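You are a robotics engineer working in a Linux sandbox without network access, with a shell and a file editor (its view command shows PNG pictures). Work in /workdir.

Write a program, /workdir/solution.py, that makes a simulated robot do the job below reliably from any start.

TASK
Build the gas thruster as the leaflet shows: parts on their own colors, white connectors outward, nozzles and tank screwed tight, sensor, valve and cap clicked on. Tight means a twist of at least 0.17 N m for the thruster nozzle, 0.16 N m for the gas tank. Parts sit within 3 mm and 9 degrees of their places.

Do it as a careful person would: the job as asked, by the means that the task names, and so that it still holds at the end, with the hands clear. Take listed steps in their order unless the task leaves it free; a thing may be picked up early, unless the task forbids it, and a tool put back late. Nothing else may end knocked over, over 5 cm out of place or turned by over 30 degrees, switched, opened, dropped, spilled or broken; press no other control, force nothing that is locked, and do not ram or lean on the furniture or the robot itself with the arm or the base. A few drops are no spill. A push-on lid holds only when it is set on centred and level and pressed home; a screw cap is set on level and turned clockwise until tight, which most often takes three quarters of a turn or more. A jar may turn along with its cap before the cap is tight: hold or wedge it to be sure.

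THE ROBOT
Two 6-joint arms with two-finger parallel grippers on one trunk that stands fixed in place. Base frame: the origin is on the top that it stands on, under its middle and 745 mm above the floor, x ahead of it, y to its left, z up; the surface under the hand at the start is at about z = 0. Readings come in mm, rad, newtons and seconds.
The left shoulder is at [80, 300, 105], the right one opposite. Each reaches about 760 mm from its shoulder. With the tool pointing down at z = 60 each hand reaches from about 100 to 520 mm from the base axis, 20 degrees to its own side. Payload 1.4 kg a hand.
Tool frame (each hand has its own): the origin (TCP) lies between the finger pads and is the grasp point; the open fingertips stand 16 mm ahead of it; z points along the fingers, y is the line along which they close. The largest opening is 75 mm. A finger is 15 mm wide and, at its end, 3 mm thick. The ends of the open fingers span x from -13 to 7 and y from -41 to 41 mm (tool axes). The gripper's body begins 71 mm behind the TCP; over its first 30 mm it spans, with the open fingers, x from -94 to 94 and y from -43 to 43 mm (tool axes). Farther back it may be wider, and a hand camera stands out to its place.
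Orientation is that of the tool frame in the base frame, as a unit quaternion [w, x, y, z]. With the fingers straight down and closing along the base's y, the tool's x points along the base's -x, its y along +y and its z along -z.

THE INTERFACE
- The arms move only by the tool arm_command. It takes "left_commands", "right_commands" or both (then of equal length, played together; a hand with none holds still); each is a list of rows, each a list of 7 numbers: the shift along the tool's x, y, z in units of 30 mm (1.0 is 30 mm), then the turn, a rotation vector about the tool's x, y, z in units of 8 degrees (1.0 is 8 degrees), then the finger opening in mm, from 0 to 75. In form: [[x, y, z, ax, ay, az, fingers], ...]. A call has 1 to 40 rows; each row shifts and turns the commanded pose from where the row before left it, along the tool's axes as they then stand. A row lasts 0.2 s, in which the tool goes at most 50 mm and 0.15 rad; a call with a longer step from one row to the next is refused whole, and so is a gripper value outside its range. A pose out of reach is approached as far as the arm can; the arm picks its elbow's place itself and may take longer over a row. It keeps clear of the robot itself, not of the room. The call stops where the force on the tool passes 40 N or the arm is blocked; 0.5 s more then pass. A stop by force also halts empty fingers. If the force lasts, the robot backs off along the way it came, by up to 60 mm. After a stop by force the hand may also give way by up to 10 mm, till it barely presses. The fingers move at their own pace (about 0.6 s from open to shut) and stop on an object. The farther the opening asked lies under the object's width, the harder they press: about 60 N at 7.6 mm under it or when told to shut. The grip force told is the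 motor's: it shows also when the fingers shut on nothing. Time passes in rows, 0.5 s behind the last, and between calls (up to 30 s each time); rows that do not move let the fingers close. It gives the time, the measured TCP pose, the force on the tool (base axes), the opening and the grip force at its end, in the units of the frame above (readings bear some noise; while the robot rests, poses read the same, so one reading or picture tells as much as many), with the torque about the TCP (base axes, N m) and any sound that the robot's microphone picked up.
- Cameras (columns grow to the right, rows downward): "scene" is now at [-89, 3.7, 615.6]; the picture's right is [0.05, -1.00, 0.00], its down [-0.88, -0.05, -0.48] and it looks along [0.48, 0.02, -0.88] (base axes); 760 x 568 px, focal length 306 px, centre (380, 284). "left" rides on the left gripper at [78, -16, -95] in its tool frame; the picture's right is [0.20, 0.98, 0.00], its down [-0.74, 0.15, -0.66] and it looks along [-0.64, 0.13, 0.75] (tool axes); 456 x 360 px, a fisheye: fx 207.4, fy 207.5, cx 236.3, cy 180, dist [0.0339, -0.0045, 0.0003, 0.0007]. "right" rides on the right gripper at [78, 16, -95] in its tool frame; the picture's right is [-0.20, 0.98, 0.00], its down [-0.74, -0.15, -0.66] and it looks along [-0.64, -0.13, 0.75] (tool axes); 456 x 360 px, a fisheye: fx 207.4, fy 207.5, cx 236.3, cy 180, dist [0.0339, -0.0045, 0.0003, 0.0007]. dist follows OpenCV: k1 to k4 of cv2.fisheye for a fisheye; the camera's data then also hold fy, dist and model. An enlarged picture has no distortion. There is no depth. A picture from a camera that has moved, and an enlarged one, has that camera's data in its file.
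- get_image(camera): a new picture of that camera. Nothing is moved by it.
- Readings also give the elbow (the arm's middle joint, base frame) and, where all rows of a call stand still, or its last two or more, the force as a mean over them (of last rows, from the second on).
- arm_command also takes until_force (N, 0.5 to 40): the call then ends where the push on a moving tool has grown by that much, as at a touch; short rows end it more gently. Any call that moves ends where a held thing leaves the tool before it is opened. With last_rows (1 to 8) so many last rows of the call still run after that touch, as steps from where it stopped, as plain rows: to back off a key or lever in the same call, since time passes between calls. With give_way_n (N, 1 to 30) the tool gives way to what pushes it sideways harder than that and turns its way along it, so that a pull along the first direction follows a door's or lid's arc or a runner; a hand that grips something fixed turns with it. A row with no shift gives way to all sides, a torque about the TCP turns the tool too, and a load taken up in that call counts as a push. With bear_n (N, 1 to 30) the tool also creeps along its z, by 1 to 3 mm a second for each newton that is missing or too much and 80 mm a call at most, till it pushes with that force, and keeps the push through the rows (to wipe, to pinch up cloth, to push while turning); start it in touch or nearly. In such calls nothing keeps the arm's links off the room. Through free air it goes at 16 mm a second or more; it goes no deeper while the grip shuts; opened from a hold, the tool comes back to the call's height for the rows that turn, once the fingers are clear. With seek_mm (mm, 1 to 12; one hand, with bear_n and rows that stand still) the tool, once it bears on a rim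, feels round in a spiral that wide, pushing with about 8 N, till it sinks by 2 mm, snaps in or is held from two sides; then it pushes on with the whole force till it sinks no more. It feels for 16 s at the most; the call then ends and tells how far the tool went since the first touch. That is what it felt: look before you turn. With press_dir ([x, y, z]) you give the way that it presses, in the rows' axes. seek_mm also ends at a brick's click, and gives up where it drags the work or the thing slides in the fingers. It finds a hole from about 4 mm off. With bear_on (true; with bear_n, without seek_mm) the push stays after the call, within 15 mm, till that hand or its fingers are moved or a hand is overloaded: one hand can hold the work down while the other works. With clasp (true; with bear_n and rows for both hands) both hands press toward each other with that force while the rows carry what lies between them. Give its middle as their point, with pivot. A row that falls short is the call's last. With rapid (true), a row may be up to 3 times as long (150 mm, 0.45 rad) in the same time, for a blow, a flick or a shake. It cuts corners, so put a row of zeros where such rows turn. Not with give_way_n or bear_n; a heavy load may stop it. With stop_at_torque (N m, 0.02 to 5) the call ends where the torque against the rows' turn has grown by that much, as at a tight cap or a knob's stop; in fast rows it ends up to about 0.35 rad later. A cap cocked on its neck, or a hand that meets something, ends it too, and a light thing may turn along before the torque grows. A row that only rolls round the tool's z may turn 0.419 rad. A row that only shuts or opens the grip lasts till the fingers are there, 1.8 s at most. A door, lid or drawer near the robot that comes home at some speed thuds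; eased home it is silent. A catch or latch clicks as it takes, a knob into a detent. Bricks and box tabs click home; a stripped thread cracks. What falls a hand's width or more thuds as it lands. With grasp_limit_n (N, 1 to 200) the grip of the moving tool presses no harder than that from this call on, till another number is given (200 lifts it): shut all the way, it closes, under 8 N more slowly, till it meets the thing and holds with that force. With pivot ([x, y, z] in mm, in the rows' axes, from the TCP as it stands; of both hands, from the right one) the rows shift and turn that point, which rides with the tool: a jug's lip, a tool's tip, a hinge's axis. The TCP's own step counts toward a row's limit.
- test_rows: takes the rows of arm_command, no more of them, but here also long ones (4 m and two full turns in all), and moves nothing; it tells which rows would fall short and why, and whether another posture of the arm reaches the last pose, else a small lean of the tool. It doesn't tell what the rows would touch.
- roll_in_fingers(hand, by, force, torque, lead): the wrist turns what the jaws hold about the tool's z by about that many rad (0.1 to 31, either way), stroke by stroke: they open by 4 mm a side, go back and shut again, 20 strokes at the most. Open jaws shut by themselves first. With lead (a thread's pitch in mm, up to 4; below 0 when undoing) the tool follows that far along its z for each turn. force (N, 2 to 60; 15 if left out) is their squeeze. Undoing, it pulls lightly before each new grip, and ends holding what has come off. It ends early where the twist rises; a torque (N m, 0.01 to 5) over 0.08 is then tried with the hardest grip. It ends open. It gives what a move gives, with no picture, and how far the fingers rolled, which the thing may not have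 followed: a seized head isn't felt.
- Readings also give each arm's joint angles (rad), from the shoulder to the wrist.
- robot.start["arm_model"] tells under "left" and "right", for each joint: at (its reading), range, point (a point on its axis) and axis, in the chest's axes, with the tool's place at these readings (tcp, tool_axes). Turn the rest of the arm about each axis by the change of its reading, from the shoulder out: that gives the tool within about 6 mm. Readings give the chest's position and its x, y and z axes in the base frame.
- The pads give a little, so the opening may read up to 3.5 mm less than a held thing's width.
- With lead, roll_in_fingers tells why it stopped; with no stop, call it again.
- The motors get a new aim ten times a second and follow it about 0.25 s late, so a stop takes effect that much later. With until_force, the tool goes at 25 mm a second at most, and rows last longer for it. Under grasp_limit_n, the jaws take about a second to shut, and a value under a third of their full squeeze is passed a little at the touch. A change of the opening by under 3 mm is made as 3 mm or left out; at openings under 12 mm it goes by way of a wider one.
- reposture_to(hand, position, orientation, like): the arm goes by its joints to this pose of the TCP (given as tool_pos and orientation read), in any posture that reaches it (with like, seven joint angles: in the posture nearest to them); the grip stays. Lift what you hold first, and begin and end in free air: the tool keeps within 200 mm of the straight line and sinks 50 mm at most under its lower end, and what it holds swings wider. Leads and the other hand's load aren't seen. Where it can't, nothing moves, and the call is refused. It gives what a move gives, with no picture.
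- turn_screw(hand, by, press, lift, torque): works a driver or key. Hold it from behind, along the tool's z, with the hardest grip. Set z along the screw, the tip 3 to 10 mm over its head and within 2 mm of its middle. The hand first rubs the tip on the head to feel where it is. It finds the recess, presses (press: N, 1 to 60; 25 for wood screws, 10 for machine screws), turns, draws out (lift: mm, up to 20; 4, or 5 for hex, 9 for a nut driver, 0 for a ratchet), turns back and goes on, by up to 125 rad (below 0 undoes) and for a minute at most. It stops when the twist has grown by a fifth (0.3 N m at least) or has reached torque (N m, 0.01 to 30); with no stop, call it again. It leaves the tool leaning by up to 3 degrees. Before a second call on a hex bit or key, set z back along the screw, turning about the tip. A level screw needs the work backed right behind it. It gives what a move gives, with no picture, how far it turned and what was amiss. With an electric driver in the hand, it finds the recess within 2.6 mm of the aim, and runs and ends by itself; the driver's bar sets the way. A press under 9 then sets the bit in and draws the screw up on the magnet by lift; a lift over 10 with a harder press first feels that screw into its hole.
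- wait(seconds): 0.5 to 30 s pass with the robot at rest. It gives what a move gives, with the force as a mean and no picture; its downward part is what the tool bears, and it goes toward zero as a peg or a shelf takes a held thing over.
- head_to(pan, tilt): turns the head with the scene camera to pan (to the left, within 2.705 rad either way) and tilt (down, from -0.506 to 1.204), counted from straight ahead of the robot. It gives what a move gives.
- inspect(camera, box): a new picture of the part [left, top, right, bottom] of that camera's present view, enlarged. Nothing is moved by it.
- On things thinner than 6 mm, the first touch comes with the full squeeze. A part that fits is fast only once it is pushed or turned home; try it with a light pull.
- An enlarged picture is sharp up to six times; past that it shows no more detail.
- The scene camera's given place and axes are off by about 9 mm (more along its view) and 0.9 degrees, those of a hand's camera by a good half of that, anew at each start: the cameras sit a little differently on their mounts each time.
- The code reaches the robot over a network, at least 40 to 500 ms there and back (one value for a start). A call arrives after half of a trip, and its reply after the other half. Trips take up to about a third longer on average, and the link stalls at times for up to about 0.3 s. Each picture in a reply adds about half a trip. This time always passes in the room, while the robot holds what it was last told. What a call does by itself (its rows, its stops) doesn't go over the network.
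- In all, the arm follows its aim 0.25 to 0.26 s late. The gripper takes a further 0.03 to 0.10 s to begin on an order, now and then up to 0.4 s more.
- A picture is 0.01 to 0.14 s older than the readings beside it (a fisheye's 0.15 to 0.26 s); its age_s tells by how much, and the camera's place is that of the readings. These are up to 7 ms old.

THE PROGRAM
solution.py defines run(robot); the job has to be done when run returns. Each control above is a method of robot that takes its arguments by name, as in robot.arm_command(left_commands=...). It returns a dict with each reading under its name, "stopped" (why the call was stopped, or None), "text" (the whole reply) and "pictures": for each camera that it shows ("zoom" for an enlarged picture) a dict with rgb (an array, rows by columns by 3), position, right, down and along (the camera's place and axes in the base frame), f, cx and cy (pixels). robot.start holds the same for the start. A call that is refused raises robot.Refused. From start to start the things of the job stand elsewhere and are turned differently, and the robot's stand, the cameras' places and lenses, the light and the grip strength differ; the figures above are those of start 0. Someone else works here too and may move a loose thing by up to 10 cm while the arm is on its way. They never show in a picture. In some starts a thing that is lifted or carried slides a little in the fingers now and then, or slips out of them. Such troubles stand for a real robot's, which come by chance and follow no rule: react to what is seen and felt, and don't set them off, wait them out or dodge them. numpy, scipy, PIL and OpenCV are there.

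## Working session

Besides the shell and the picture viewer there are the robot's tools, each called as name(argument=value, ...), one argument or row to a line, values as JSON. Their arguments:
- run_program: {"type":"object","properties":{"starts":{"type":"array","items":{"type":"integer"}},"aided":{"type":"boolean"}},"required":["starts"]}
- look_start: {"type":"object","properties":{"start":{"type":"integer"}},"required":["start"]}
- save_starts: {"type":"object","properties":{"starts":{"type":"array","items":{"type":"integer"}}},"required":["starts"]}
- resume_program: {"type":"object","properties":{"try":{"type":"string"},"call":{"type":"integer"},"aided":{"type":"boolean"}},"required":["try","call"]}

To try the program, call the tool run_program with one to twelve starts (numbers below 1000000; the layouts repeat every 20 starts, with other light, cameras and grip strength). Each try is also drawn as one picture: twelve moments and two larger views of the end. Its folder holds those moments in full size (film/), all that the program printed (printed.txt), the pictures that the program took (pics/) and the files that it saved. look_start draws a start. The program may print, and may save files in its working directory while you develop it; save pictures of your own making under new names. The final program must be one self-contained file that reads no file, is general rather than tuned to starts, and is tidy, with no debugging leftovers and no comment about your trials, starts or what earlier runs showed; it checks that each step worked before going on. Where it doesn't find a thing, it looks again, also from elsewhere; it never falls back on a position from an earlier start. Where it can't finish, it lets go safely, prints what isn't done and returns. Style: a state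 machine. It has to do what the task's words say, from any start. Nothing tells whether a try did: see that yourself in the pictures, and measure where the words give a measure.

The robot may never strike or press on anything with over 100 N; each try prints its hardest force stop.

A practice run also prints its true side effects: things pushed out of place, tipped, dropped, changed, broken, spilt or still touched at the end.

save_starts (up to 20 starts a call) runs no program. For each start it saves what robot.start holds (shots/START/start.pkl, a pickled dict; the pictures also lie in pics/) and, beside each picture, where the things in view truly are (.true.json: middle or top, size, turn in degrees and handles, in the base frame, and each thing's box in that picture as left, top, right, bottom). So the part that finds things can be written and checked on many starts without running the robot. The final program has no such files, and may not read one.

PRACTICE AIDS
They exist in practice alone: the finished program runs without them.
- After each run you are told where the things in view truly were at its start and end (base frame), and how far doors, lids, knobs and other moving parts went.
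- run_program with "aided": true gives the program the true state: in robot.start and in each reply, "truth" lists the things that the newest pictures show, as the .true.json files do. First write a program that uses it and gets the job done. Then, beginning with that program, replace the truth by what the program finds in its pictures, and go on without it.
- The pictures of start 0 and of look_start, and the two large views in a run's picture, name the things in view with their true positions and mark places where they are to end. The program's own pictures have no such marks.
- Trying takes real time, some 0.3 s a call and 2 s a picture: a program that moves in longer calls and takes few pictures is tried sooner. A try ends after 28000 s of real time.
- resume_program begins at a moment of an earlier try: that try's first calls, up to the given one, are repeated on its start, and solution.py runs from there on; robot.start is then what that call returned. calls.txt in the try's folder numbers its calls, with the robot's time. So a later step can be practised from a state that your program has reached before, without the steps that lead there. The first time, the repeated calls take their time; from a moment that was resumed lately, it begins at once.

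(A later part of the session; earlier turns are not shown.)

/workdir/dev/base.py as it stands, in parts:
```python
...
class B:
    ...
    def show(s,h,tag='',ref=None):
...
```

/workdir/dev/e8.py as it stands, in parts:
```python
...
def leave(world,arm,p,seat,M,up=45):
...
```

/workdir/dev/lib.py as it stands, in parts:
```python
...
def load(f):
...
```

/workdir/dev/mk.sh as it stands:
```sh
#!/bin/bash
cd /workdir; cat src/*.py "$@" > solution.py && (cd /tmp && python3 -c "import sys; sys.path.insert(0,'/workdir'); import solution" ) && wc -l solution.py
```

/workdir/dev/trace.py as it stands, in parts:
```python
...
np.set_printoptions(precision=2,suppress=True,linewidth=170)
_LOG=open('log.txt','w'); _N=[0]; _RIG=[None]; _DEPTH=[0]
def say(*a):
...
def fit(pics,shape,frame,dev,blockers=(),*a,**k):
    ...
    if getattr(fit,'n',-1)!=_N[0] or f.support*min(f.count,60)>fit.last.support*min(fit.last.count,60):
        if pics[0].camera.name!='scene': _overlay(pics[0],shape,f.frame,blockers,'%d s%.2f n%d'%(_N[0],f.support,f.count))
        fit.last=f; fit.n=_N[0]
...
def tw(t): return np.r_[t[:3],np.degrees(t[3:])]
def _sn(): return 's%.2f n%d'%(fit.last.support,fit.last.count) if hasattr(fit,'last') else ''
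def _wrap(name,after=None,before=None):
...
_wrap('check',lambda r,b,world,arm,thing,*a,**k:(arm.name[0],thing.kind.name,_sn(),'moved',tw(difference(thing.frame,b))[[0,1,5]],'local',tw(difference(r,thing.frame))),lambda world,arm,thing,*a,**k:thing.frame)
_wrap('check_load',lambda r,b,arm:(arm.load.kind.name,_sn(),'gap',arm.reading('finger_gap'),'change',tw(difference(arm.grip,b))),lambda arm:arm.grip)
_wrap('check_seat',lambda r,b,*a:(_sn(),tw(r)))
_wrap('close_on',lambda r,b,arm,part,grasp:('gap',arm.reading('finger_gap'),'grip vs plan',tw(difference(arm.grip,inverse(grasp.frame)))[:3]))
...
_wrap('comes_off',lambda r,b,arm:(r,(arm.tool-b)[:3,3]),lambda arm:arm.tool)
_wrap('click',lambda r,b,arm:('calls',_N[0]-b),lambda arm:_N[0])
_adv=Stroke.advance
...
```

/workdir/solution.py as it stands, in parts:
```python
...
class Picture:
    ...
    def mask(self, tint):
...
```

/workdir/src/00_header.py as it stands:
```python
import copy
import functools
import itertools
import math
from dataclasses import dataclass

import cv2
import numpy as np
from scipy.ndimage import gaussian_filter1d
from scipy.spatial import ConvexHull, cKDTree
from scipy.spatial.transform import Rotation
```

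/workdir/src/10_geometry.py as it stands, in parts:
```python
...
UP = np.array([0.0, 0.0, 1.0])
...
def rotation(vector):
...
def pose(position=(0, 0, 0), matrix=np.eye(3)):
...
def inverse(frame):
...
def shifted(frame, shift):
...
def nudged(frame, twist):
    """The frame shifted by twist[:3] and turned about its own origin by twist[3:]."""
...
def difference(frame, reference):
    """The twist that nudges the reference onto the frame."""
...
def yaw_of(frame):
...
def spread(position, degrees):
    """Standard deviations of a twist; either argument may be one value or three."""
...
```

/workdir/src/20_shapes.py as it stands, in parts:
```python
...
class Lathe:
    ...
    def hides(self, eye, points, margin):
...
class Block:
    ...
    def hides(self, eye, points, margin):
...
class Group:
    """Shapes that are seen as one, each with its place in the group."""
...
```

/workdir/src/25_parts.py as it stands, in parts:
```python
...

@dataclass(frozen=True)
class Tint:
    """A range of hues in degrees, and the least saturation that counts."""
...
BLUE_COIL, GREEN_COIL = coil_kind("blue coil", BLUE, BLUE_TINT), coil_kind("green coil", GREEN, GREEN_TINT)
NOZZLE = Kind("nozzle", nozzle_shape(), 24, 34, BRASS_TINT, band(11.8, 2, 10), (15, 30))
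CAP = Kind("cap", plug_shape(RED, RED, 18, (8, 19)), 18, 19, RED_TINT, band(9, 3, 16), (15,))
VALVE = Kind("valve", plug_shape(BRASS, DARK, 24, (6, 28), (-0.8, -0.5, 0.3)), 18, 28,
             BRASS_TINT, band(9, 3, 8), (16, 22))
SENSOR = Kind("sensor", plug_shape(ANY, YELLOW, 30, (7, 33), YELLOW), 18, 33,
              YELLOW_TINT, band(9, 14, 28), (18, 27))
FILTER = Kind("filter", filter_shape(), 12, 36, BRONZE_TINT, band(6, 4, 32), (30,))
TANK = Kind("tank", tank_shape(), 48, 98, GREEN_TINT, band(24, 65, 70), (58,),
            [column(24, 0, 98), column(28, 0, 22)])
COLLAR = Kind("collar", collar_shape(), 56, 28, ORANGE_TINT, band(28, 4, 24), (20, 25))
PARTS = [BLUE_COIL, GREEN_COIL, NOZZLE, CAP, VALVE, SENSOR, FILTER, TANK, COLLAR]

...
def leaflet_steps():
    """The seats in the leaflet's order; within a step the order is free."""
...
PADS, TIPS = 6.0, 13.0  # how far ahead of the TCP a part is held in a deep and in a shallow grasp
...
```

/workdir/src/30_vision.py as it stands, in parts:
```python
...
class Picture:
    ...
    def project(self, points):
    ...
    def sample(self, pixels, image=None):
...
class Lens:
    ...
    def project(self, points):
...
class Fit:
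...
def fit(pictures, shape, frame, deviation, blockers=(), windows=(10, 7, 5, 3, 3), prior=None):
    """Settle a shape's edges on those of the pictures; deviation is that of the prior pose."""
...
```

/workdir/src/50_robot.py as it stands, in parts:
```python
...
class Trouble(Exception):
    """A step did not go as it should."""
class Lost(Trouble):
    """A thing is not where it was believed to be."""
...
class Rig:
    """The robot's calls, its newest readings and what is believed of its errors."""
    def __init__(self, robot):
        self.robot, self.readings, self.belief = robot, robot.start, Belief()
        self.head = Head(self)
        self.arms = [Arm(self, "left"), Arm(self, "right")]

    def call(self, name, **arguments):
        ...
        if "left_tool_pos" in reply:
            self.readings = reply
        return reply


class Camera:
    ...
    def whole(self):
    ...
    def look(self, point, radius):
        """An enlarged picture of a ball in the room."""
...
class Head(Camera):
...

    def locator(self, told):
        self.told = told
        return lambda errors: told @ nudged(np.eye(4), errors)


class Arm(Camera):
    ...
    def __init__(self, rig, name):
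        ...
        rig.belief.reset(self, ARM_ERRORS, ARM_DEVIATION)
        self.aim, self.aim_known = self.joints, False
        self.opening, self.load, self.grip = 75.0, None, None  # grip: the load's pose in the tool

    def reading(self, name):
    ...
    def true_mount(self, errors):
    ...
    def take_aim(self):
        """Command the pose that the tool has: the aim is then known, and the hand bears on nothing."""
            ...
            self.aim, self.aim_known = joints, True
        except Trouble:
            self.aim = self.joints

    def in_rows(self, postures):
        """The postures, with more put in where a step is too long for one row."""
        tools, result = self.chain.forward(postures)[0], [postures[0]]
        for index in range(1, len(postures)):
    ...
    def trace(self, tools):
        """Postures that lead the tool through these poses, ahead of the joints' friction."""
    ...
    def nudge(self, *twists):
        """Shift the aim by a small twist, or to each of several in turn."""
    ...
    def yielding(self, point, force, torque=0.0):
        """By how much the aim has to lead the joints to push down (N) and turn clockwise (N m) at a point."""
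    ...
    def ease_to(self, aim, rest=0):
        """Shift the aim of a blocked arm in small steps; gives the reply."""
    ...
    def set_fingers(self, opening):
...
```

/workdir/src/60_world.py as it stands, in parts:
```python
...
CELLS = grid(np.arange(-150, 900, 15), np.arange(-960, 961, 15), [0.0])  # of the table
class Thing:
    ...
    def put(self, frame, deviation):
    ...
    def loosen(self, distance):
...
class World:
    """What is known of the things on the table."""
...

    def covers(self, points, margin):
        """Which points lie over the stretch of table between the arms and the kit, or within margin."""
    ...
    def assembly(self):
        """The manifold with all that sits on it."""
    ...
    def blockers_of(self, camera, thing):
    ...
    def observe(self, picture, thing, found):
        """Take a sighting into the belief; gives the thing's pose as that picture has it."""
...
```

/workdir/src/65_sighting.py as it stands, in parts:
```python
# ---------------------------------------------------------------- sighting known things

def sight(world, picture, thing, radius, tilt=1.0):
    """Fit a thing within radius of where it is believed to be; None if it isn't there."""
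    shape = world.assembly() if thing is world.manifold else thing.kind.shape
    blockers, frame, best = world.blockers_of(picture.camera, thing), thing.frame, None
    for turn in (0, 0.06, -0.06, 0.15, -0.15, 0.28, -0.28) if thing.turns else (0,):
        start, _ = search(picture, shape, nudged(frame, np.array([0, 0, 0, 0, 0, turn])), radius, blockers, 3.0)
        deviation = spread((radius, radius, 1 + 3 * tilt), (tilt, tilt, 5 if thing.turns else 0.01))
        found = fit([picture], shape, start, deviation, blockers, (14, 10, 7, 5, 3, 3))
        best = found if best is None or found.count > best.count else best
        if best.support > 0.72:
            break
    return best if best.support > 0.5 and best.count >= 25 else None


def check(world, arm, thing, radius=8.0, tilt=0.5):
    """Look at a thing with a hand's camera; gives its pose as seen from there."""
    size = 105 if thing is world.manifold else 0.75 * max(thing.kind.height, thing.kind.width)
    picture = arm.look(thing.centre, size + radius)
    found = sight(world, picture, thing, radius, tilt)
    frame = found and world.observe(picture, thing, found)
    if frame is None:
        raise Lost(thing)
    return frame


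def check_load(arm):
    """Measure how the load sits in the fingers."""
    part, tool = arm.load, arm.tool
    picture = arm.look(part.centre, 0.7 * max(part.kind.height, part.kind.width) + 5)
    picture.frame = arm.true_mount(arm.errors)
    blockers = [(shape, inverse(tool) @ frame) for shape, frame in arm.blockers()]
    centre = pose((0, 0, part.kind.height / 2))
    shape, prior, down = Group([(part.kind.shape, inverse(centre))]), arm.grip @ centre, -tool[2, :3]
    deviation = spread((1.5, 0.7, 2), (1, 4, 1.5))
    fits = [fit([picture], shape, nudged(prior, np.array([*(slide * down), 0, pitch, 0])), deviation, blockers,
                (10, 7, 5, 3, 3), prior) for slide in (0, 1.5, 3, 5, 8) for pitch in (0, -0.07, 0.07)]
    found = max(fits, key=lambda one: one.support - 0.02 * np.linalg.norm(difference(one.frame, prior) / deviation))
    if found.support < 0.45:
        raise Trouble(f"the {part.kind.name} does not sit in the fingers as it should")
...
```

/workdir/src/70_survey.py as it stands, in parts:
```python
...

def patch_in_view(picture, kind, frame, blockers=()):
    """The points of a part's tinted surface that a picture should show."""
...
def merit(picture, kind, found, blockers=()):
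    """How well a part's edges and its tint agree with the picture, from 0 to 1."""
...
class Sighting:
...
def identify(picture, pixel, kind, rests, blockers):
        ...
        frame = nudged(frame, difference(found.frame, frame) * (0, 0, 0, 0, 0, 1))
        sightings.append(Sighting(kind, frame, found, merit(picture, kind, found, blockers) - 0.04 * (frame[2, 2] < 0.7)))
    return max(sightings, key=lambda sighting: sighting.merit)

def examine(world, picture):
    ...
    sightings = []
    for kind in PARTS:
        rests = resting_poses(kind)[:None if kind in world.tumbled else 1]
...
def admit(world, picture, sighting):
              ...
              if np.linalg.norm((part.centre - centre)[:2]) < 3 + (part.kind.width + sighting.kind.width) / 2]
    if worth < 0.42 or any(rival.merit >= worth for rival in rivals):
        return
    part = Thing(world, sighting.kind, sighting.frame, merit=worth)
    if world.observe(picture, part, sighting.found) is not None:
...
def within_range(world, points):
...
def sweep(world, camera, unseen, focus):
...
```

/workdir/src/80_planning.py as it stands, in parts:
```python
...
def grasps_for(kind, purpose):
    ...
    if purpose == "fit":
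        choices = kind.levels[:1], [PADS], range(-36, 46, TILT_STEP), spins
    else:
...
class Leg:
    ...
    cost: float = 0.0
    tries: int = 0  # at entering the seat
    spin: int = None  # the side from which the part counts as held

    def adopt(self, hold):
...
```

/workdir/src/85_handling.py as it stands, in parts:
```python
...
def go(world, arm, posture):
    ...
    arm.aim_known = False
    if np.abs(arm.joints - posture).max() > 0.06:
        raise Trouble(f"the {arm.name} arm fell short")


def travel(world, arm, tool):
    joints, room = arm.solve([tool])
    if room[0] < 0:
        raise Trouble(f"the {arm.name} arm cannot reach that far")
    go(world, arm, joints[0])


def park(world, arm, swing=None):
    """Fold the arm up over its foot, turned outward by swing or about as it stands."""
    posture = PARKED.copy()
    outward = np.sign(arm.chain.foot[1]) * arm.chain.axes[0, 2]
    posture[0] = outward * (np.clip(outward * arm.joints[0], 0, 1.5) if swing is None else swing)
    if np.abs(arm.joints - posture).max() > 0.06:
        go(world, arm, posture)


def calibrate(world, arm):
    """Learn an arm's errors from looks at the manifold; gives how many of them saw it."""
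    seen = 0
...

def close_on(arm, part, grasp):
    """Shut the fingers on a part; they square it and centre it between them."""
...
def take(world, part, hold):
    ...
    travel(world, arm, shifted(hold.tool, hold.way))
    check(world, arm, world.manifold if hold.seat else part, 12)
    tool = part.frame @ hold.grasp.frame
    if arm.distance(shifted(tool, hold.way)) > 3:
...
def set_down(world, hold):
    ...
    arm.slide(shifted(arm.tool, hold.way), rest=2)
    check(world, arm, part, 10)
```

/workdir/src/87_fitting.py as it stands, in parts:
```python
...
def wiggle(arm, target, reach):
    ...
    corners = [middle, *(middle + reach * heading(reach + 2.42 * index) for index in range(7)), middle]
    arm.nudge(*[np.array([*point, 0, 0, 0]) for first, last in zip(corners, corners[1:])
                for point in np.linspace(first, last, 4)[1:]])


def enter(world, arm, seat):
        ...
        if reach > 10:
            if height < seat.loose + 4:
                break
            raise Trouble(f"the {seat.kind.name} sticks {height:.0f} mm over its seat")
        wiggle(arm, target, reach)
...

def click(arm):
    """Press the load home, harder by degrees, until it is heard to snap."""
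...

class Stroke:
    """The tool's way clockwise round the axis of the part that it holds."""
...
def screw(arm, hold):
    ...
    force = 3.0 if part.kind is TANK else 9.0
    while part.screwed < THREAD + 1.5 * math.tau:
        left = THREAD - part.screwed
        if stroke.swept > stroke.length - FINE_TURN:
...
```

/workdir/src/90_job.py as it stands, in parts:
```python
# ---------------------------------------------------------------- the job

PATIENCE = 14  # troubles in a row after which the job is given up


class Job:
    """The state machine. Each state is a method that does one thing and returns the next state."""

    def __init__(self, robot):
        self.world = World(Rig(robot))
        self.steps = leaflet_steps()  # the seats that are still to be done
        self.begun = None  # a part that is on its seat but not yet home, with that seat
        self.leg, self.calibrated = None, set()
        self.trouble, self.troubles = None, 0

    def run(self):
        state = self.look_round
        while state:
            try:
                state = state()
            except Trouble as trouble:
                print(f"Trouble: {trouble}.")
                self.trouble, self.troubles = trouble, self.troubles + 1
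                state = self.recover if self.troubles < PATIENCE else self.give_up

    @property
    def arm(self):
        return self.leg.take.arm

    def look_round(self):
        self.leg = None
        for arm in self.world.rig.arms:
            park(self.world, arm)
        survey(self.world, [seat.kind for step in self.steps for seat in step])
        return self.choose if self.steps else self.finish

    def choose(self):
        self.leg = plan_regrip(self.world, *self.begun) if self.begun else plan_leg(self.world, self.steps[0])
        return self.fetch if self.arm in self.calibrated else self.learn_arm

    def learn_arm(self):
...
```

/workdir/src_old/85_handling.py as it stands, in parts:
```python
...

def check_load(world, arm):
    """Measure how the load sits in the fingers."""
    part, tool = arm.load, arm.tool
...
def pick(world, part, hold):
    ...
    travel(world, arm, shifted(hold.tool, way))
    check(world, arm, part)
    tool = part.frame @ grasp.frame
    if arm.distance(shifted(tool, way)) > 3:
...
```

View /workdir/pics/a.png

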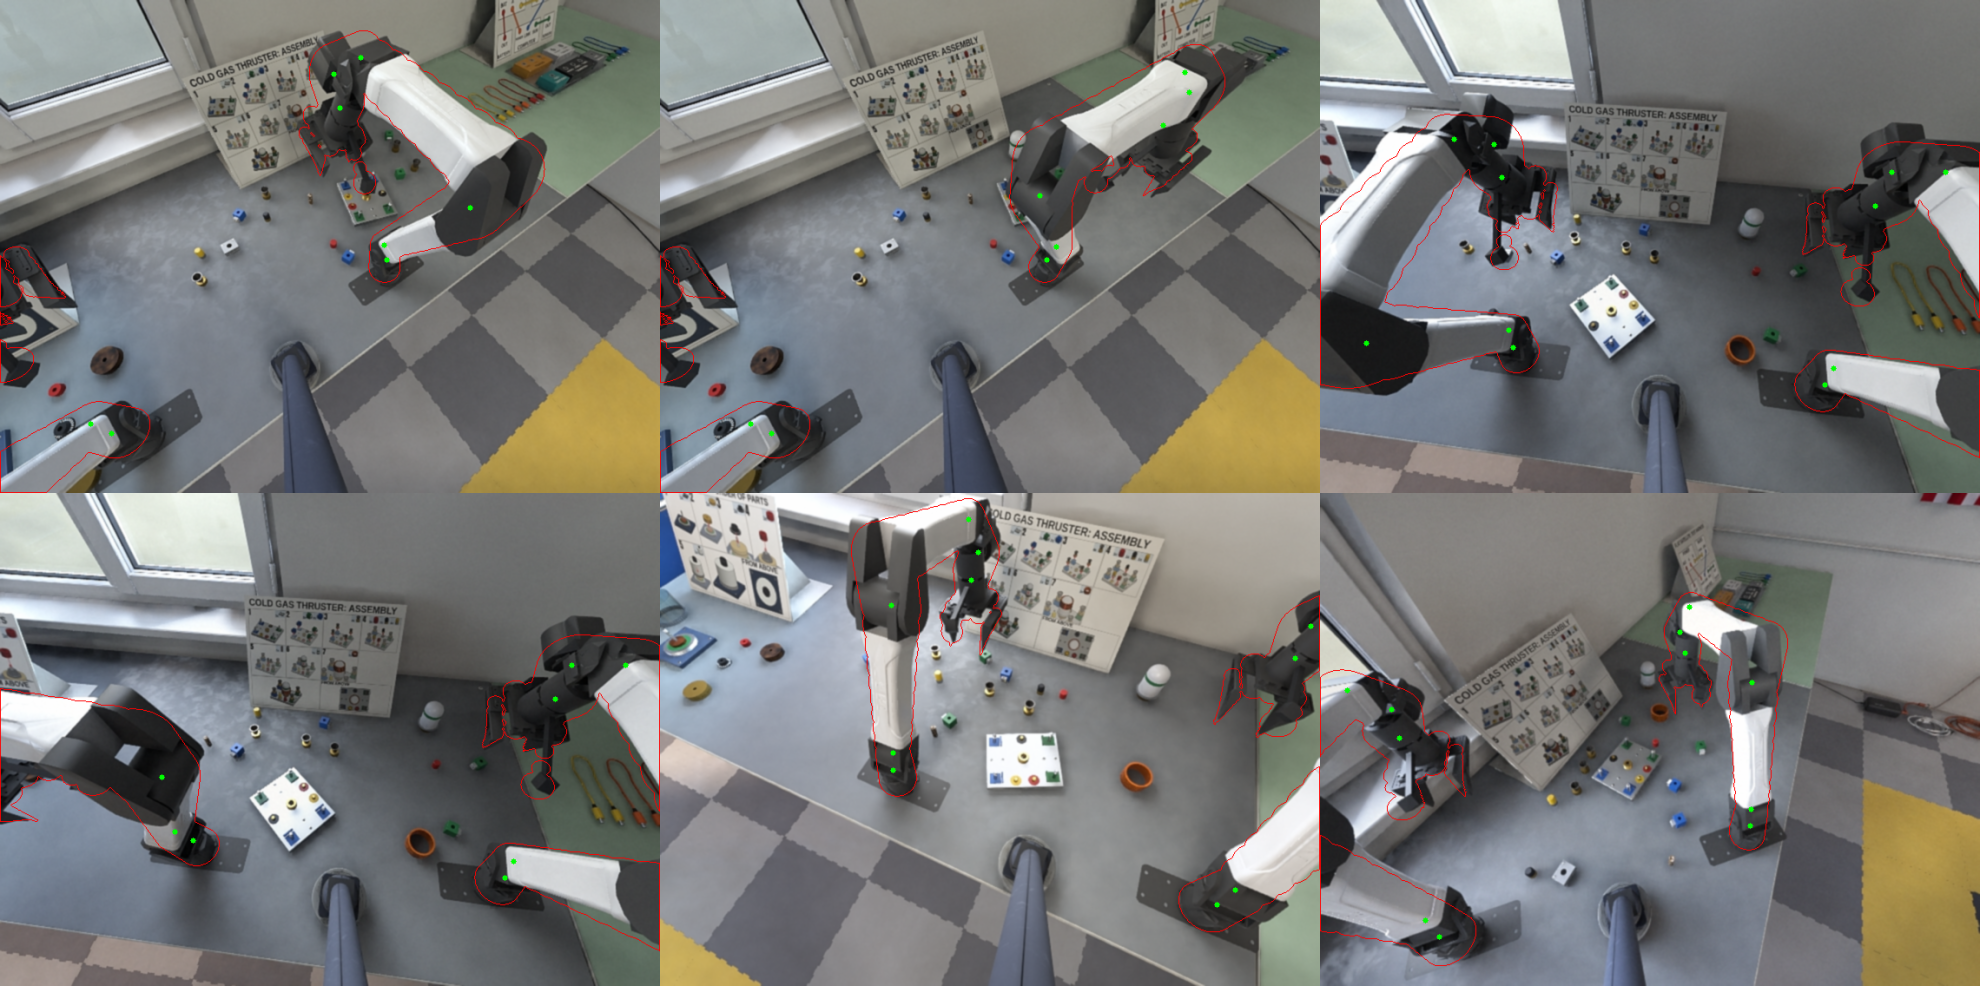

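```bash
cd /workdir && python3 - <<'EOF'
def sub(path, old, new, count=1):
    s=open(path).read()
    assert old in s, (path, old[:60])
    open(path,'w').write(s.replace(old,new,count))

open('src/65_sighting.py','w').write('''# ---------------------------------------------------------------- sighting known things

WINDOWS = (14, 10, 7, 5, 3, 3)  # pixels within which edges are sought, round by round


def sight(world, picture, thing, radius, tilt=1.0):
    """Fit a thing within radius of where it is believed to be; None if it isn't there."""
    shape = world.assembly() if thing is world.manifold else thing.kind.shape
    blockers, frame, best = world.blockers_of(picture.camera, thing), thing.frame, None
    for turn in (0, 0.06, -0.06, 0.15, -0.15, 0.28, -0.28) if thing.turns else (0,):
        start, _ = search(picture, shape, nudged(frame, np.array([0, 0, 0, 0, 0, turn])), radius, blockers, 3.0)
        deviation = spread((radius, radius, 1 + 3 * tilt), (tilt, tilt, 5 if thing.turns else 0.01))
        found = fit([picture], shape, start, deviation, blockers, WINDOWS)
        best = found if best is None or found.count > best.count else best
        if best.support > 0.72:
            break
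    if thing is not world.manifold and best.support > 0.35:
        best = tell_apart(world, picture, thing, best, blockers)
    return best if best.support > 0.5 and best.count >= 25 else None


def tell_apart(world, picture, part, found, blockers):
    """Try the other ways to lie that look much the same, and take on the one that fits best."""
    kind, middle = part.kind, pose(part.kind.height / 2 * UP)
    if kind not in world.tumbled:
        turns = [] if kind.round else [rotation((0, 0, quarter * math.pi / 2)) for quarter in (1, 2, 3)]
    elif kind.round:
        turns = [] if kind in (FILTER, COLLAR) else [rotation((math.pi, 0, 0))]
    else:
        turns = Rotation.create_group("O").as_matrix()
    best, frame = Fit(found.frame, found.information, found.support + 0.02, found.count), part.frame
    for change in (middle @ pose(matrix=turn) @ inverse(middle) for turn in turns):
        other = fit([picture], kind.shape, found.frame @ change, spread(2, 1), blockers, WINDOWS[2:])
        other.support *= math.sqrt(max(painted(picture, kind, other.frame, blockers), 0.01)
                                   / max(painted(picture, kind, found.frame, blockers), 0.01)) if kind.round else 1
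        if other.support > best.support and (frame @ change)[2, 0] > -0.7 - kind.round:
            best = other
            part.put(frame @ change, 10.0)
    return best


def patch_in_view(picture, kind, frame, blockers=()):
    """The points of a part's tinted surface that a picture should show."""
    points = carry(frame, kind.patch)
    hidden = [shape.hides(place, picture.eye, points, -1.0) for shape, place in [(kind.shape, frame), *blockers]]
    return points[~np.any(hidden, 0)]


def painted(picture, kind, frame, blockers):
    """The share of a part's tinted surface that has its tint in a picture."""
    pixels = picture.project(patch_in_view(picture, kind, frame, blockers))
    return picture.sample(pixels, np.float32(picture.mask(kind.tint))).mean() if len(pixels) else 0.0


def check(world, arm, thing, radius=None, tilt=0.5):
    """Look at a thing with a hand's camera; gives its pose as seen from there."""
    radius = radius or thing.doubt
    picture = arm.look(thing.centre, min(0.75 * thing.kind.size, 105) + radius)
    found = sight(world, picture, thing, radius, tilt)
    frame = found and world.observe(picture, thing, found)
    if frame is None:
        raise Lost(thing)
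    return frame


def check_load(world, arm):
    """Measure how the load sits in the fingers, unless most of it is hidden."""
    part, tool = arm.load, arm.tool
    picture = arm.look(part.centre, 0.7 * part.kind.size + 5)
    picture.frame = arm.true_mount(arm.errors)
    blockers = [(shape, inverse(tool) @ frame) for shape, frame in world.blockers_of(arm, part)]
    centre = pose((0, 0, part.kind.height / 2))
    shape, prior = Group([(part.kind.shape, inverse(centre))]), arm.grip @ centre
    if len(picture.trace(shape, prior, blockers)[0]) < 24:
        return
    deviation, best, rating = spread((1.5, 0.7, 2), (1, 4, 1.5)), None, -np.inf
    for aside, slide, pitch in itertools.product((0, -3, 3), (0, 1.5, 3, 5, 8), (0, -0.07, 0.07)):
        if aside and best.support > 0.65:
            break
        start = nudged(prior, np.array([*(aside, 0, 0) - slide * tool[2, :3], 0, pitch, 0]))
        found = fit([picture], shape, start, deviation, blockers, WINDOWS[1:], prior)
        value = found.support - 0.02 * np.linalg.norm(difference(found.frame, prior) / deviation)
        best, rating = (found, value) if value > rating else (best, rating)
    if best.support < 0.45:
        raise Trouble(f"the {part.kind.name} does not sit in the fingers as it should")
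    arm.grip = best.frame @ inverse(centre)


def check_seat(world, arm, part, seat):
    """Measure how a part sits on its seat; gives its pose on the manifold, or None if it isn't seen there."""
    world.manifold.loosen(4)
    manifold = check(world, arm, world.manifold)
    picture = arm.look(part.centre, 0.75 * part.kind.size + 6)
    home, blockers = manifold @ seat.home, world.blockers_of(arm, part)
    deviation = spread((0.6, 0.6, 4), (2, 2, 5 if part.turns else 0.01))
    fits = [fit([picture], part.kind.shape, shifted(home, height * UP), deviation, blockers, WINDOWS)
            for height in {0, 2, 4, 6, 9, round(part.seat[2, 3] - seat.home[2, 3]), seat.guide}]
    found = max(fits, key=lambda one: one.support * min(one.count, 60))
    return inverse(manifold) @ found.frame if found.support > 0.45 and found.count >= 20 else None


''')

p='src/70_survey.py'
s=open(p).read()
a=s.index('def patch_in_view'); b=s.index('@dataclass\nclass Sighting')
s=s[:a]+s[b:]
s=s.replace('''        sightings.append(Sighting(kind, frame, found, merit(picture, kind, found, blockers) - 0.04 * (frame[2, 2] < 0.7)))
''','''        merit = found.support * min(found.count / 40, 1) * math.sqrt(painted(picture, kind, found.frame, blockers))
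        sightings.append(Sighting(kind, frame, found, merit - 0.04 * (frame[2, 2] < 0.7)))
''')
s=s.replace('''    if worth < 0.42 or any(rival.merit >= worth for rival in rivals):
        return
''','''    fellows = [part for part in world.parts if part.kind is sighting.kind and part not in rivals]
    if len(fellows) >= KIT[sighting.kind]:
        rivals.append(min(fellows, key=lambda part: part.merit + (part.seat is not None)))
    if worth < 0.42 or any(rival.merit >= worth or rival.seat is not None for rival in rivals):
        return
''')
s+='''

'''
open(p,'w').write(s)

sub('src/25_parts.py','''PARTS = [BLUE_COIL, GREEN_COIL, NOZZLE, CAP, VALVE, SENSOR, FILTER, TANK, COLLAR]''','''KIT = {BLUE_COIL: 2, GREEN_COIL: 2, NOZZLE: 4, CAP: 1, VALVE: 1, SENSOR: 1, FILTER: 1, TANK: 1, COLLAR: 1}''')
sub('src/70_survey.py','for kind in PARTS:','for kind in KIT:')
sub('src/60_world.py','''    def covers(self''','''    def lacking(self, merit=0.0):
        """The kinds of which not all parts are known, with at least this merit."""
        return {kind for kind, count in KIT.items()
                if sum(part.kind is kind and part.merit > merit for part in self.parts) < count}

    def covers(self''')

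p='src/50_robot.py'
sub(p,'''        self.head = Head(self)
''','''        self.snaps = 0  # how many have been heard
        self.head = Head(self)
''')
sub(p,'''            self.readings = reply
        return reply
''','''            self.readings = reply
        self.snaps += "snap" in str(reply.get("heard"))
        return reply
''')
sub(p,'''        self.aim, self.aim_known = self.joints, False
        self.opening,''','''        self.aim, self.aim_known, self.calibrated = self.joints, False, False
        self.opening,''')

p='src/80_planning.py'
sub(p,'''        choices = kind.levels[:1], [PADS]''','''        choices = kind.levels[:1 if kind.round else 2], [PADS]''')
sub(p,'''    tries: int = 0  # at entering the seat
''','''    tries: int = 0  # at entering the seat
    snaps: int = 0  # how many had been heard before the last try
''')

p='src/85_handling.py'
sub(p,'''    if np.abs(arm.joints - posture).max() > 0.06:
        go(world, arm, posture)


def calibrate(world, arm):
    """Learn an arm's errors from looks at the manifold; gives how many of them saw it."""
''','''    if np.abs(arm.joints - posture).max() > 0.06:
        go(world, arm, posture)


def vantages(world, thorough):
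    """Bring the cameras to one viewpoint after another; yields the camera that is to look."""
    rig = world.rig
    yield rig.head
    pan, tilt = rig.robot.start["head pan, tilt"]
    near = rig.arms[int((world.manifold.centre[1] if world.manifold else pan) < 0)]
    views = [(0.0, 0.0, 0), (1.5, 0.0, 0), (-0.6, -0.6, 0), (0.7, 0.4, 0)]
    for own, other, turn in views + thorough * [(0.0, 0.0, 0.7), (0.0, 0.0, -0.7), (0.3, -0.3, 0)]:
        for arm in rig.arms:
            park(world, arm, own if arm is near else other)
        rig.head.turn(pan + turn, tilt)
        yield rig.head
        yield from (arm for arm in rig.arms if thorough and arm.calibrated and not turn)


def calibrate(world, arm):
    """Learn an arm's errors from looks at the manifold."""
''')
sub(p,'''        except Trouble:
            continue
    return seen
''','''        except Trouble:
            continue
    if seen < 5:
        raise Lost(world.manifold, f"is not seen well by the {arm.name} hand")
    arm.calibrated = True
''')
sub(p,'''    check(world, arm, world.manifold if hold.seat else part, 12)
''','''    check(world, arm, world.manifold if hold.seat else part)
    if not hold.seat and np.linalg.norm(difference(part.frame, hold.place)[3:]) > 0.4:
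        raise Trouble(f"the {part.kind.name} lies another way than it seemed")
''')
sub(p,'''    check(world, arm, part, 10)
''','''    check(world, arm, part)
''')
sub('src/50_robot.py','''    def locator(self, told):
        self.told = told
''','''    def turn(self, pan, tilt):
        if abs(self.rig.readings["head pan, tilt"][0] - pan) > 0.05:
            self.rig.call("head_to", pan=float(pan), tilt=float(tilt))
            self.whole()

    def locator(self, told):
        self.told = told
''')

p='src/87_fitting.py'
sub(p,'''        check_load(arm)
        target = seated_tool(arm, check(world, arm, world.manifold, 12), seat)''','''        check_load(world, arm)
        target = seated_tool(arm, check(world, arm, world.manifold), seat)''')
sub(p,'''    arm.nudge(*[np.array([*point, 0, 0, 0]) for first, last in zip(corners, corners[1:])
                for point in np.linspace(first, last, 4)[1:]])
''','''    points = np.vstack([np.linspace(first, last, 4)[1:] for first, last in zip(corners, corners[1:])])
    turns = 0.09 * (not arm.load.kind.round) * np.sin(np.linspace(0, 2 * math.tau, len(points)))
    arm.nudge(*[np.array([*point, 0, 0, turn]) for point, turn in zip(points, turns)])
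''')
sub(p,'''            if height < seat.loose + 4:
                break
''','''            if height < seat.loose + (4 if seat.kind.round else 8):
                break
''')
s=open(p).read()
a=s.index('def click('); b=s.index('class Stroke')
s=s[:a]+'''def click(arm, snaps):
    """Press the load home, harder by degrees, until a snap more is heard or it holds against a pull."""
    joints, foot = arm.joints, arm.load.frame[:3, 3]
    for force in CLICK_FORCES:
        if arm.rig.snaps > snaps or arm.ease_to(joints + arm.yielding(foot, force), rest=2)["stopped"]:
            break
    if arm.rig.snaps == snaps and comes_off(arm):
        raise Trouble(f"the {arm.load.kind.name} does not click")


'''+s[b:]
s=s.replace('''    while part.screwed < THREAD + 1.5 * math.tau:
''','''    limit = max(part.screwed, THREAD) + 1.5 * math.tau
    while part.screwed < limit:
''')
open(p,'w').write(s)

open('src/90_job.py','w').write('''# ---------------------------------------------------------------- the job

PATIENCE = 16  # troubles in a row after which the job is given up
SEARCHES = 4  # for the same missing part
SURE = 0.58  # the merit from which a part counts as found beyond doubt


class Job:
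    """The state machine. Each state is a method that does one thing and returns the next state."""

    def __init__(self, robot):
        self.world = World(Rig(robot))
        self.steps = leaflet_steps()  # the seats that are still to be done
        self.leg = None
        self.begun = None  # a part that is on its seat but not yet found to be home, with that seat
        self.fastened = False  # whether that part has been clicked on or tightened
        self.manifold_lost, self.searches = True, 0
        self.trouble, self.troubles = None, 0

    def run(self):
        state = self.find_kit
        while state:
            try:
                state = state()
            except Trouble as trouble:
                print(f"Trouble: {trouble}.")
                self.trouble, self.troubles = trouble, self.troubles + 1
                state = self.recover if self.troubles < PATIENCE else self.give_up

    @property
    def arm(self):
        return self.leg.take.arm

    def find_kit(self):
        """Find the leaflet, which stands in the arms' way, and the manifold."""
        world = self.world
        for camera in vantages(world, thorough=True):
            if camera is world.rig.head and (world.leaflet or find_leaflet(world)) and find_manifold(world):
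                self.manifold_lost = False
                return self.take_stock if world.parts else self.search
        raise Trouble("the manifold is not found" if world.leaflet else "the leaflet is not found")

    def search(self):
        """Look over the table for the parts that are lacking, more thoroughly each time."""
        world, thorough, first = self.world, self.searches > 0, not self.world.parts
        self.searches += 1
        focus = world.misses[-1] if world.misses else world.manifold.centre
        unseen = within_range(world, CELLS)
        if thorough:
            world.tumbled |= world.lacking(SURE)
            world.misses.clear()
        for camera in vantages(world, thorough):
            for _ in sweep(world, camera, unseen.copy() if thorough else unseen, focus):
                if not first and not world.lacking(SURE):
                    break
            if not world.lacking(SURE):
                break
        return self.take_stock

    def take_stock(self):
        """Get the hands clear and turn to what is needed next."""
        world = self.world
        for arm in world.rig.arms:
            park(world, arm)
        if self.manifold_lost:
            return self.find_kit
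        if self.leg and self.arm.load:
            return self.put_back
        self.leg = None
        if not self.steps:
            return self.finish
        return self.search if world.lacking() and self.searches < 2 else self.choose

    def choose(self):
        world = self.world
        seats = [seat for seat in self.steps[0] if any(part.kind is seat.kind for part in world.loose_parts)]
        if not seats and not self.begun:
            return self.search_with_hands if self.searches < SEARCHES else self.give_up
        self.leg = plan_regrip(world, *self.begun) if self.begun else plan_leg(world, seats)
        return self.fetch if self.arm.calibrated else self.learn_arm

    def learn_arm(self):
        calibrate(self.world, self.arm)
        return self.take_stock

    def search_with_hands(self):
        for arm in self.world.rig.arms:
            if not arm.calibrated and np.linalg.norm(self.world.manifold.centre - arm.chain.foot) < 600:
                calibrate(self.world, arm)
                park(self.world, arm)
        return self.search

    def fetch(self):
        leg, arm = self.leg, self.arm
        take(self.world, leg.part, leg.take)
        leg.part.merit, leg.snaps = 1.0, self.world.rig.snaps
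        if self.begun:
            return self.lift_off if comes_off(arm) else self.fasten
        lift(self.world, arm, leg.take.way)
        check_load(self.world, arm)
        return self.carry if leg.leave.seat else self.set_aside

    def set_aside(self):
        self.leg.adopt(self.leg.leave)
        set_down(self.world, self.leg.leave)
        return self.take_stock

    def carry(self):
        seat = self.leg.leave.seat
        self.leg.adopt(self.leg.leave)
        travel(self.world, self.arm, shifted(seated_tool(self.arm, self.world.manifold.frame, seat), seat.entry * UP))
        return self.insert

    def insert(self):
        seat, part = self.leg.leave.seat, self.leg.part
        self.leg.tries, self.leg.snaps = self.leg.tries + 1, self.world.rig.snaps
        enter(self.world, self.arm, seat)
        part.seat, part.screwed = shifted(seat.home, seat.loose * UP), 0.0
        self.begun, self.fastened = (part, seat), False
        return self.fasten

    def fasten(self):
        part, seat = self.begun
        if seat.pitch:
            screw(self.arm, self.leg.leave)
        elif seat.loose:
            click(self.arm, self.leg.snaps)
        part.seat, self.fastened = seat.home, True
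        let_go(self.arm, self.leg.leave.opening)
        self.arm.slide(shifted(self.arm.tool, self.leg.leave.way), rest=2)
        return self.verify

    def verify(self):
        """See whether the part is home, from further viewpoints if it doesn't seem so."""
        (part, seat), sightings = self.begun, 0
        for _ in seat_views(self.world, self.arm):
            seen = check_seat(self.world, self.arm, part, seat)
            if seen is None:
                continue
            part.seat, sightings, off = seen, sightings + 1, difference(seen, seat.home)
            if self.fastened and np.linalg.norm(off[:3]) < 2.2 and np.linalg.norm(off[3:]) < math.radians(7):
                return self.tick_off
            if not self.fastened:
                return self.take_stock
            if sightings == 2:
                break
        self.fastened = False
        if sightings:
            raise Trouble(f"the {part.kind.name} is not home")
        self.begun = None
        raise Lost(part, "is not on its seat")

    def tick_off(self):
        self.steps[0].remove(self.begun[1])
        self.steps = [step for step in self.steps if step]
        self.begun, self.troubles = None, 0
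        return self.take_stock

    def lift_off(self):
        """Take the load up from its seat, to try anew."""
        seat, part = self.leg.leave.seat, self.leg.part
        part.seat, self.begun = None, None
        height = foot_offset(self.arm, seated_tool(self.arm, self.world.manifold.frame, seat))[2]
        self.arm.slide(shifted(self.arm.tool, max(seat.entry - height, 0) * UP), 4.0, rest=2)
        self.world.manifold.loosen(4)
        if self.manifold_lost:
            return self.take_stock
        return self.insert if self.leg.tries < 3 else self.put_back

    def put_back(self):
        """Set the load down on the table, to take it anew."""
        self.world.snags.append(self.leg.leave.tool)
        self.leg.tries = 0
        hold = plan_stop(self.world, self.leg)
        self.leg.adopt(hold)
        set_down(self.world, hold)
        return self.take_stock

    def recover(self):
        """After a trouble: see what the hand holds, and get it clear."""
        world, leg, lost = self.world, self.leg, getattr(self.trouble, "thing", None)
        self.manifold_lost |= lost is world.manifold
        if leg is None:
            return self.take_stock
        arm = self.arm
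        arm.take_aim()
        if lost is leg.part:
            arm.load = None
            if not self.begun and lost in world.parts:
                world.forget(lost)
                self.searches = 0
        if arm.load and self.begun and not comes_off(arm):
            let_go(arm, leg.leave.opening)
        if arm.load:
            return self.lift_off if leg.tries or self.begun else self.take_stock
        world.snags.append(leg.leave.tool if self.begun else leg.take.tool)
        arm.set_fingers(min(max(leg.take.opening, arm.reading("finger_gap") + 6), 75))
        withdraw(arm)
        return self.verify if self.begun and not self.manifold_lost else self.take_stock

    def finish(self):
        print("The thruster is built.")

    def give_up(self):
        """Let go safely, get the hands clear and tell what is left."""
        for arm in self.world.rig.arms:
            if arm.load and not self.begun:
                with contextlib.suppress(Trouble):
                    self.put_back()
            with contextlib.suppress(Trouble):
                let_go(arm, max(arm.opening, min(arm.reading("finger_gap") + 12, 75)))
                withdraw(arm)
                park(self.world, arm)
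        print("Not done:", ", ".join(seat.kind.name for step in self.steps for seat in step))


def run(robot):
    Job(robot).run()
''')
sub('src/00_header.py','import copy\n','import contextlib\n')
sub('src/60_world.py','''    def covers(self''','''    def forget(self, part):
        """Strike out a part that is not where it was; it may have fallen over."""
        self.misses.append(part.centre)
        self.tumbled.add(part.kind)
        self.parts.remove(part)

    def covers(self''')
sub('src/85_handling.py','''def close_on(''','''def seat_views(world, arm):
    """Yields where the hand is, and then at other viewpoints of the manifold."""
    yield
    for posture in viewpoints(world, arm, 4):
        go(world, arm, posture)
        yield


def close_on(''')
EOF
grep -n "copy\." src/*.py; python3 -c "
import pickle; s=pickle.load(open('/workdir/shots/0/start.pkl','rb')); print([k for k in s])"
```

```text
['stopped', 'text', 'time_s', 'left_tool_pos', 'left_orientation', 'left_wrist_force', 'left_wrist_torque', 'left_finger_gap', 'left_grasp_force', 'left_joint angles', 'left_elbow', 'right_tool_pos', 'right_orientation', 'right_wrist_force', 'right_wrist_torque', 'right_finger_gap', 'right_grasp_force', 'right_joint angles', 'right_elbow', 'chest position', 'chest axes', 'head pan, tilt', 'pictures', 'arm_model']
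```

```bash
cd /workdir && python3 - <<'EOF'
def sub(path, old, new, count=1):
    s=open(path).read()
    assert old in s, (path, old[:60])
    open(path,'w').write(s.replace(old,new,count))
sub('src/90_job.py','''            arm.load = None
            if not self.begun and lost in world.parts:
                world.forget(lost)
                self.searches = 0
''','''            if not self.begun and lost in world.parts:
                world.forget(lost)
                self.searches = 0
            arm.load = None
''')
p='dev/trace.py'
sub(p,"""lambda r,b,arm:(arm.load.kind.name,_sn(),'gap',arm.reading('finger_gap'),'change',tw(difference(arm.grip,b))),lambda arm:arm.grip)""","""lambda r,b,world,arm:(arm.load.kind.name,_sn(),'gap',arm.reading('finger_gap'),'change',tw(difference(arm.grip,b))),lambda world,arm:arm.grip)""")
sub(p,"""lambda r,b,*a:(_sn(),tw(r)))""","""lambda r,b,*a:(_sn(),r is not None and tw(difference(r,a[3].home))))""")
sub(p,"""lambda r,b,arm:('calls',_N[0]-b),lambda arm:_N[0])""","""lambda r,b,arm,n:('calls',_N[0]-b),lambda arm,n:_N[0])""")
sub(p,"if pics[0].camera.name!='scene': _overlay","if not _QUIET[0]: _overlay")
sub(p,"_DEPTH=[0]","_DEPTH=[0]; _QUIET=[0]")
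open(p,'a').write('''
_examine=examine
def examine(world,picture):
    before=list(world.parts); _QUIET[0]=1; _examine(world,picture); _QUIET[0]=0
    new=[p for p in world.parts if p not in before]
    if new:
        say('  found',picture.camera.name,*['%s(%.0f,%.0f)%s m%.2f'%(p.kind.name,*p.centre[:2],'' if p.frame[2,2]>.7 else ' UPSIDE' if p.frame[2,2]<-.7 else ' LYING',p.merit) for p in new],*['-'+p.kind.name for p in before if p not in world.parts])
_wrap('find_manifold',lambda r,b,world:(r,_sn(),r and (world.manifold.centre,np.degrees(yaw_of(world.manifold.frame)).round())))
_wrap('find_leaflet',lambda r,b,world:(r,))
_apart=tell_apart
def tell_apart(world,picture,part,found,blockers):
    b=part.frame; _QUIET[0]=1; r=_apart(world,picture,part,found,blockers); _QUIET[0]=0
    if not np.allclose(b,part.frame): say('  lookalike',tw(difference(part.frame,b)),'s%.2f -> %.2f'%(found.support,r.support))
    return r
''')
EOF
sed -i 's/PARTS/KIT/g' dev/s[1-3].py; dev/mk.sh dev/trace.py
```

```text
2504 solution.py
```

run_program(
  starts=[42,47],
  aided=true,
)

```text
start 42: the program ran to its end; ended at 16 s after 23 calls; force stops 0; side effects: none; picture: runs/023_start42/film.png
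truly, at the start (base frame, mm): thruster manifold middle [204.0, 79.0, 24.0], turned -66.0 degrees; blue valve coil middle [323.0, 559.0, 12.0], turned -114.0 degrees; blue valve coil middle [414.0, 204.0, 12.0], turned -179.0 degrees; green valve coil middle [233.0, 278.0, 12.0], turned 72.0 degrees; green valve coil middle [451.0, 275.0, 12.0], turned -115.0 degrees; bronze filter middle [188.0, 290.0, 18.0], turned 141.0 degrees; heater collar middle [258.0, -155.0, 14.0], turned -143.0 degrees; thruster nozzle middle [380.0, 585.0, 17.0], turned -153.0 degrees; thruster nozzle middle [412.0, 407.0, 17.0], turned 130.0 degrees; thruster nozzle middle [337.0, 113.0, 17.0], turned -19.0 degrees; thruster nozzle middle [352.0, 222.0, 17.0], turned -8.0 degrees; gas tank middle [499.0, -139.0, 49.0], turned -149.0 degrees; pressure sensor middle [339.0, 359.0, 17.0], turned 7.0 degrees; relief valve middle [405.0, 106.0, 14.0], turned 107.0 degrees; fill port cap middle [415.0, 49.0, 10.0], turned 128.0 degrees; leaflet middle [629.0, 170.0, 133.0], turned -90.0 degrees
truly, at the end (base frame, mm): thruster manifold middle [204.0, 79.0, 24.0], turned -66.0 degrees; blue valve coil middle [323.0, 559.0, 12.0], turned -114.0 degrees; blue valve coil middle [414.0, 204.0, 12.0], turned -179.0 degrees; green valve coil middle [233.0, 278.0, 12.0], turned 72.0 degrees; green valve coil middle [451.0, 275.0, 12.0], turned -115.0 degrees; bronze filter middle [188.0, 290.0, 18.0], turned 141.0 degrees; heater collar middle [258.0, -155.0, 14.0], turned -143.0 degrees; thruster nozzle middle [380.0, 585.0, 17.0], turned -153.0 degrees; thruster nozzle middle [412.0, 407.0, 17.0], turned 130.0 degrees; thruster nozzle middle [337.0, 113.0, 17.0], turned -19.0 degrees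; thruster nozzle middle [352.0, 222.0, 17.0], turned -8.0 degrees; gas tank middle [499.0, -139.0, 49.0], turned -149.0 degrees; pressure sensor middle [339.0, 359.0, 17.0], turned 7.0 degrees; relief valve middle [405.0, 106.0, 14.0], turned 107.0 degrees; fill port cap middle [415.0, 49.0, 10.0], turned 128.0 degrees; leaflet middle [629.0, 170.0, 133.0], turned -90.0 degrees
Trouble: the left arm finds no clear way.
Trouble: the left arm finds no clear way.
Trouble: the left arm finds no clear way.
Trouble: the left arm finds no clear way.
Trouble: the left arm finds no clear way.
Trouble: the left arm finds no clear way.
Trouble: the left arm finds no clear way.
Trouble: the left arm finds no clear way.
Trouble: the left arm finds no clear way.
Trouble: the left arm finds no clear way.
Trouble: the left arm finds no clear way.
Trouble: the left arm finds no clear way.
Trouble: the left arm finds no clear way.
Trouble: the left arm finds no clear way.
Trouble: the left arm finds no clear way.
Trouble: the left arm finds no clear way.
Not done: blue coil, blue coil, green coil, green coil, nozzle, nozzle, nozzle, nozzle, cap, valve, sensor, filter, tank, collar

start 47: the program ran to its end; ended at 1333 s after 791 calls; force stops 0; side effects: none; picture: runs/023_start47/film.png
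truly, at the start (base frame, mm): thruster manifold middle [400.0, 210.0, 24.0], turned 9.0 degrees; blue valve coil middle [339.0, 595.0, 12.0], turned -39.0 degrees; blue valve coil middle [411.0, 349.0, 12.0], turned -101.0 degrees; green valve coil middle [239.0, 58.0, 12.0], turned 133.0 degrees; green valve coil middle [237.0, 129.0, 12.0], turned 9.0 degrees; bronze filter middle [263.0, 400.0, 18.0], turned 20.0 degrees; heater collar middle [111.0, -36.0, 14.0], turned 104.0 degrees; thruster nozzle middle [308.0, 93.0, 17.0], turned -139.0 degrees; thruster nozzle middle [382.0, 428.0, 17.0], turned 33.0 degrees; thruster nozzle middle [141.0, 103.0, 17.0], turned 148.0 degrees; thruster nozzle middle [368.0, 59.0, 17.0], turned 124.0 degrees; gas tank middle [454.0, 24.0, 49.0], turned -134.0 degrees; pressure sensor middle [496.0, 437.0, 17.0], turned -154.0 degrees; relief valve middle [261.0, 319.0, 14.0], turned -151.0 degrees; fill port cap middle [253.0, 197.0, 10.0], turned 120.0 degrees; leaflet middle [629.0, 170.0, 133.0], turned -90.0 degrees
truly, at the end (base frame, mm): thruster manifold middle [397.0, 211.0, 24.0], turned 8.0 degrees; blue valve coil middle [337.0, 159.0, 26.0], turned -173.0 degrees; blue valve coil middle [325.0, 246.0, 26.0], turned -173.0 degrees; green valve coil middle [468.0, 176.0, 26.0], turned 7.0 degrees; green valve coil middle [456.0, 263.0, 26.0], turned 6.0 degrees; bronze filter middle [396.0, 212.0, 32.0], turned -32.0 degrees; heater collar middle [396.0, 211.0, 50.0], turned -98.0 degrees; thruster nozzle middle [329.0, 247.0, 55.0], turned -30.0 degrees; thruster nozzle middle [341.0, 159.0, 55.0], turned -5.0 degrees; thruster nozzle middle [452.0, 263.0, 55.0], turned -78.0 degrees; thruster nozzle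 middle [464.0, 176.0, 55.0], turned -64.0 degrees; gas tank middle [397.0, 211.0, 63.0], turned -50.0 degrees; pressure sensor middle [384.0, 159.0, 31.0], turned 110.0 degrees; relief valve middle [390.0, 261.0, 28.0], turned -82.0 degrees; fill port cap middle [422.0, 164.0, 24.0], turned 98.0 degrees; yellow plug middle [293.0, -538.0, 7.0], turned -90.0 degrees
The thruster is built.
```

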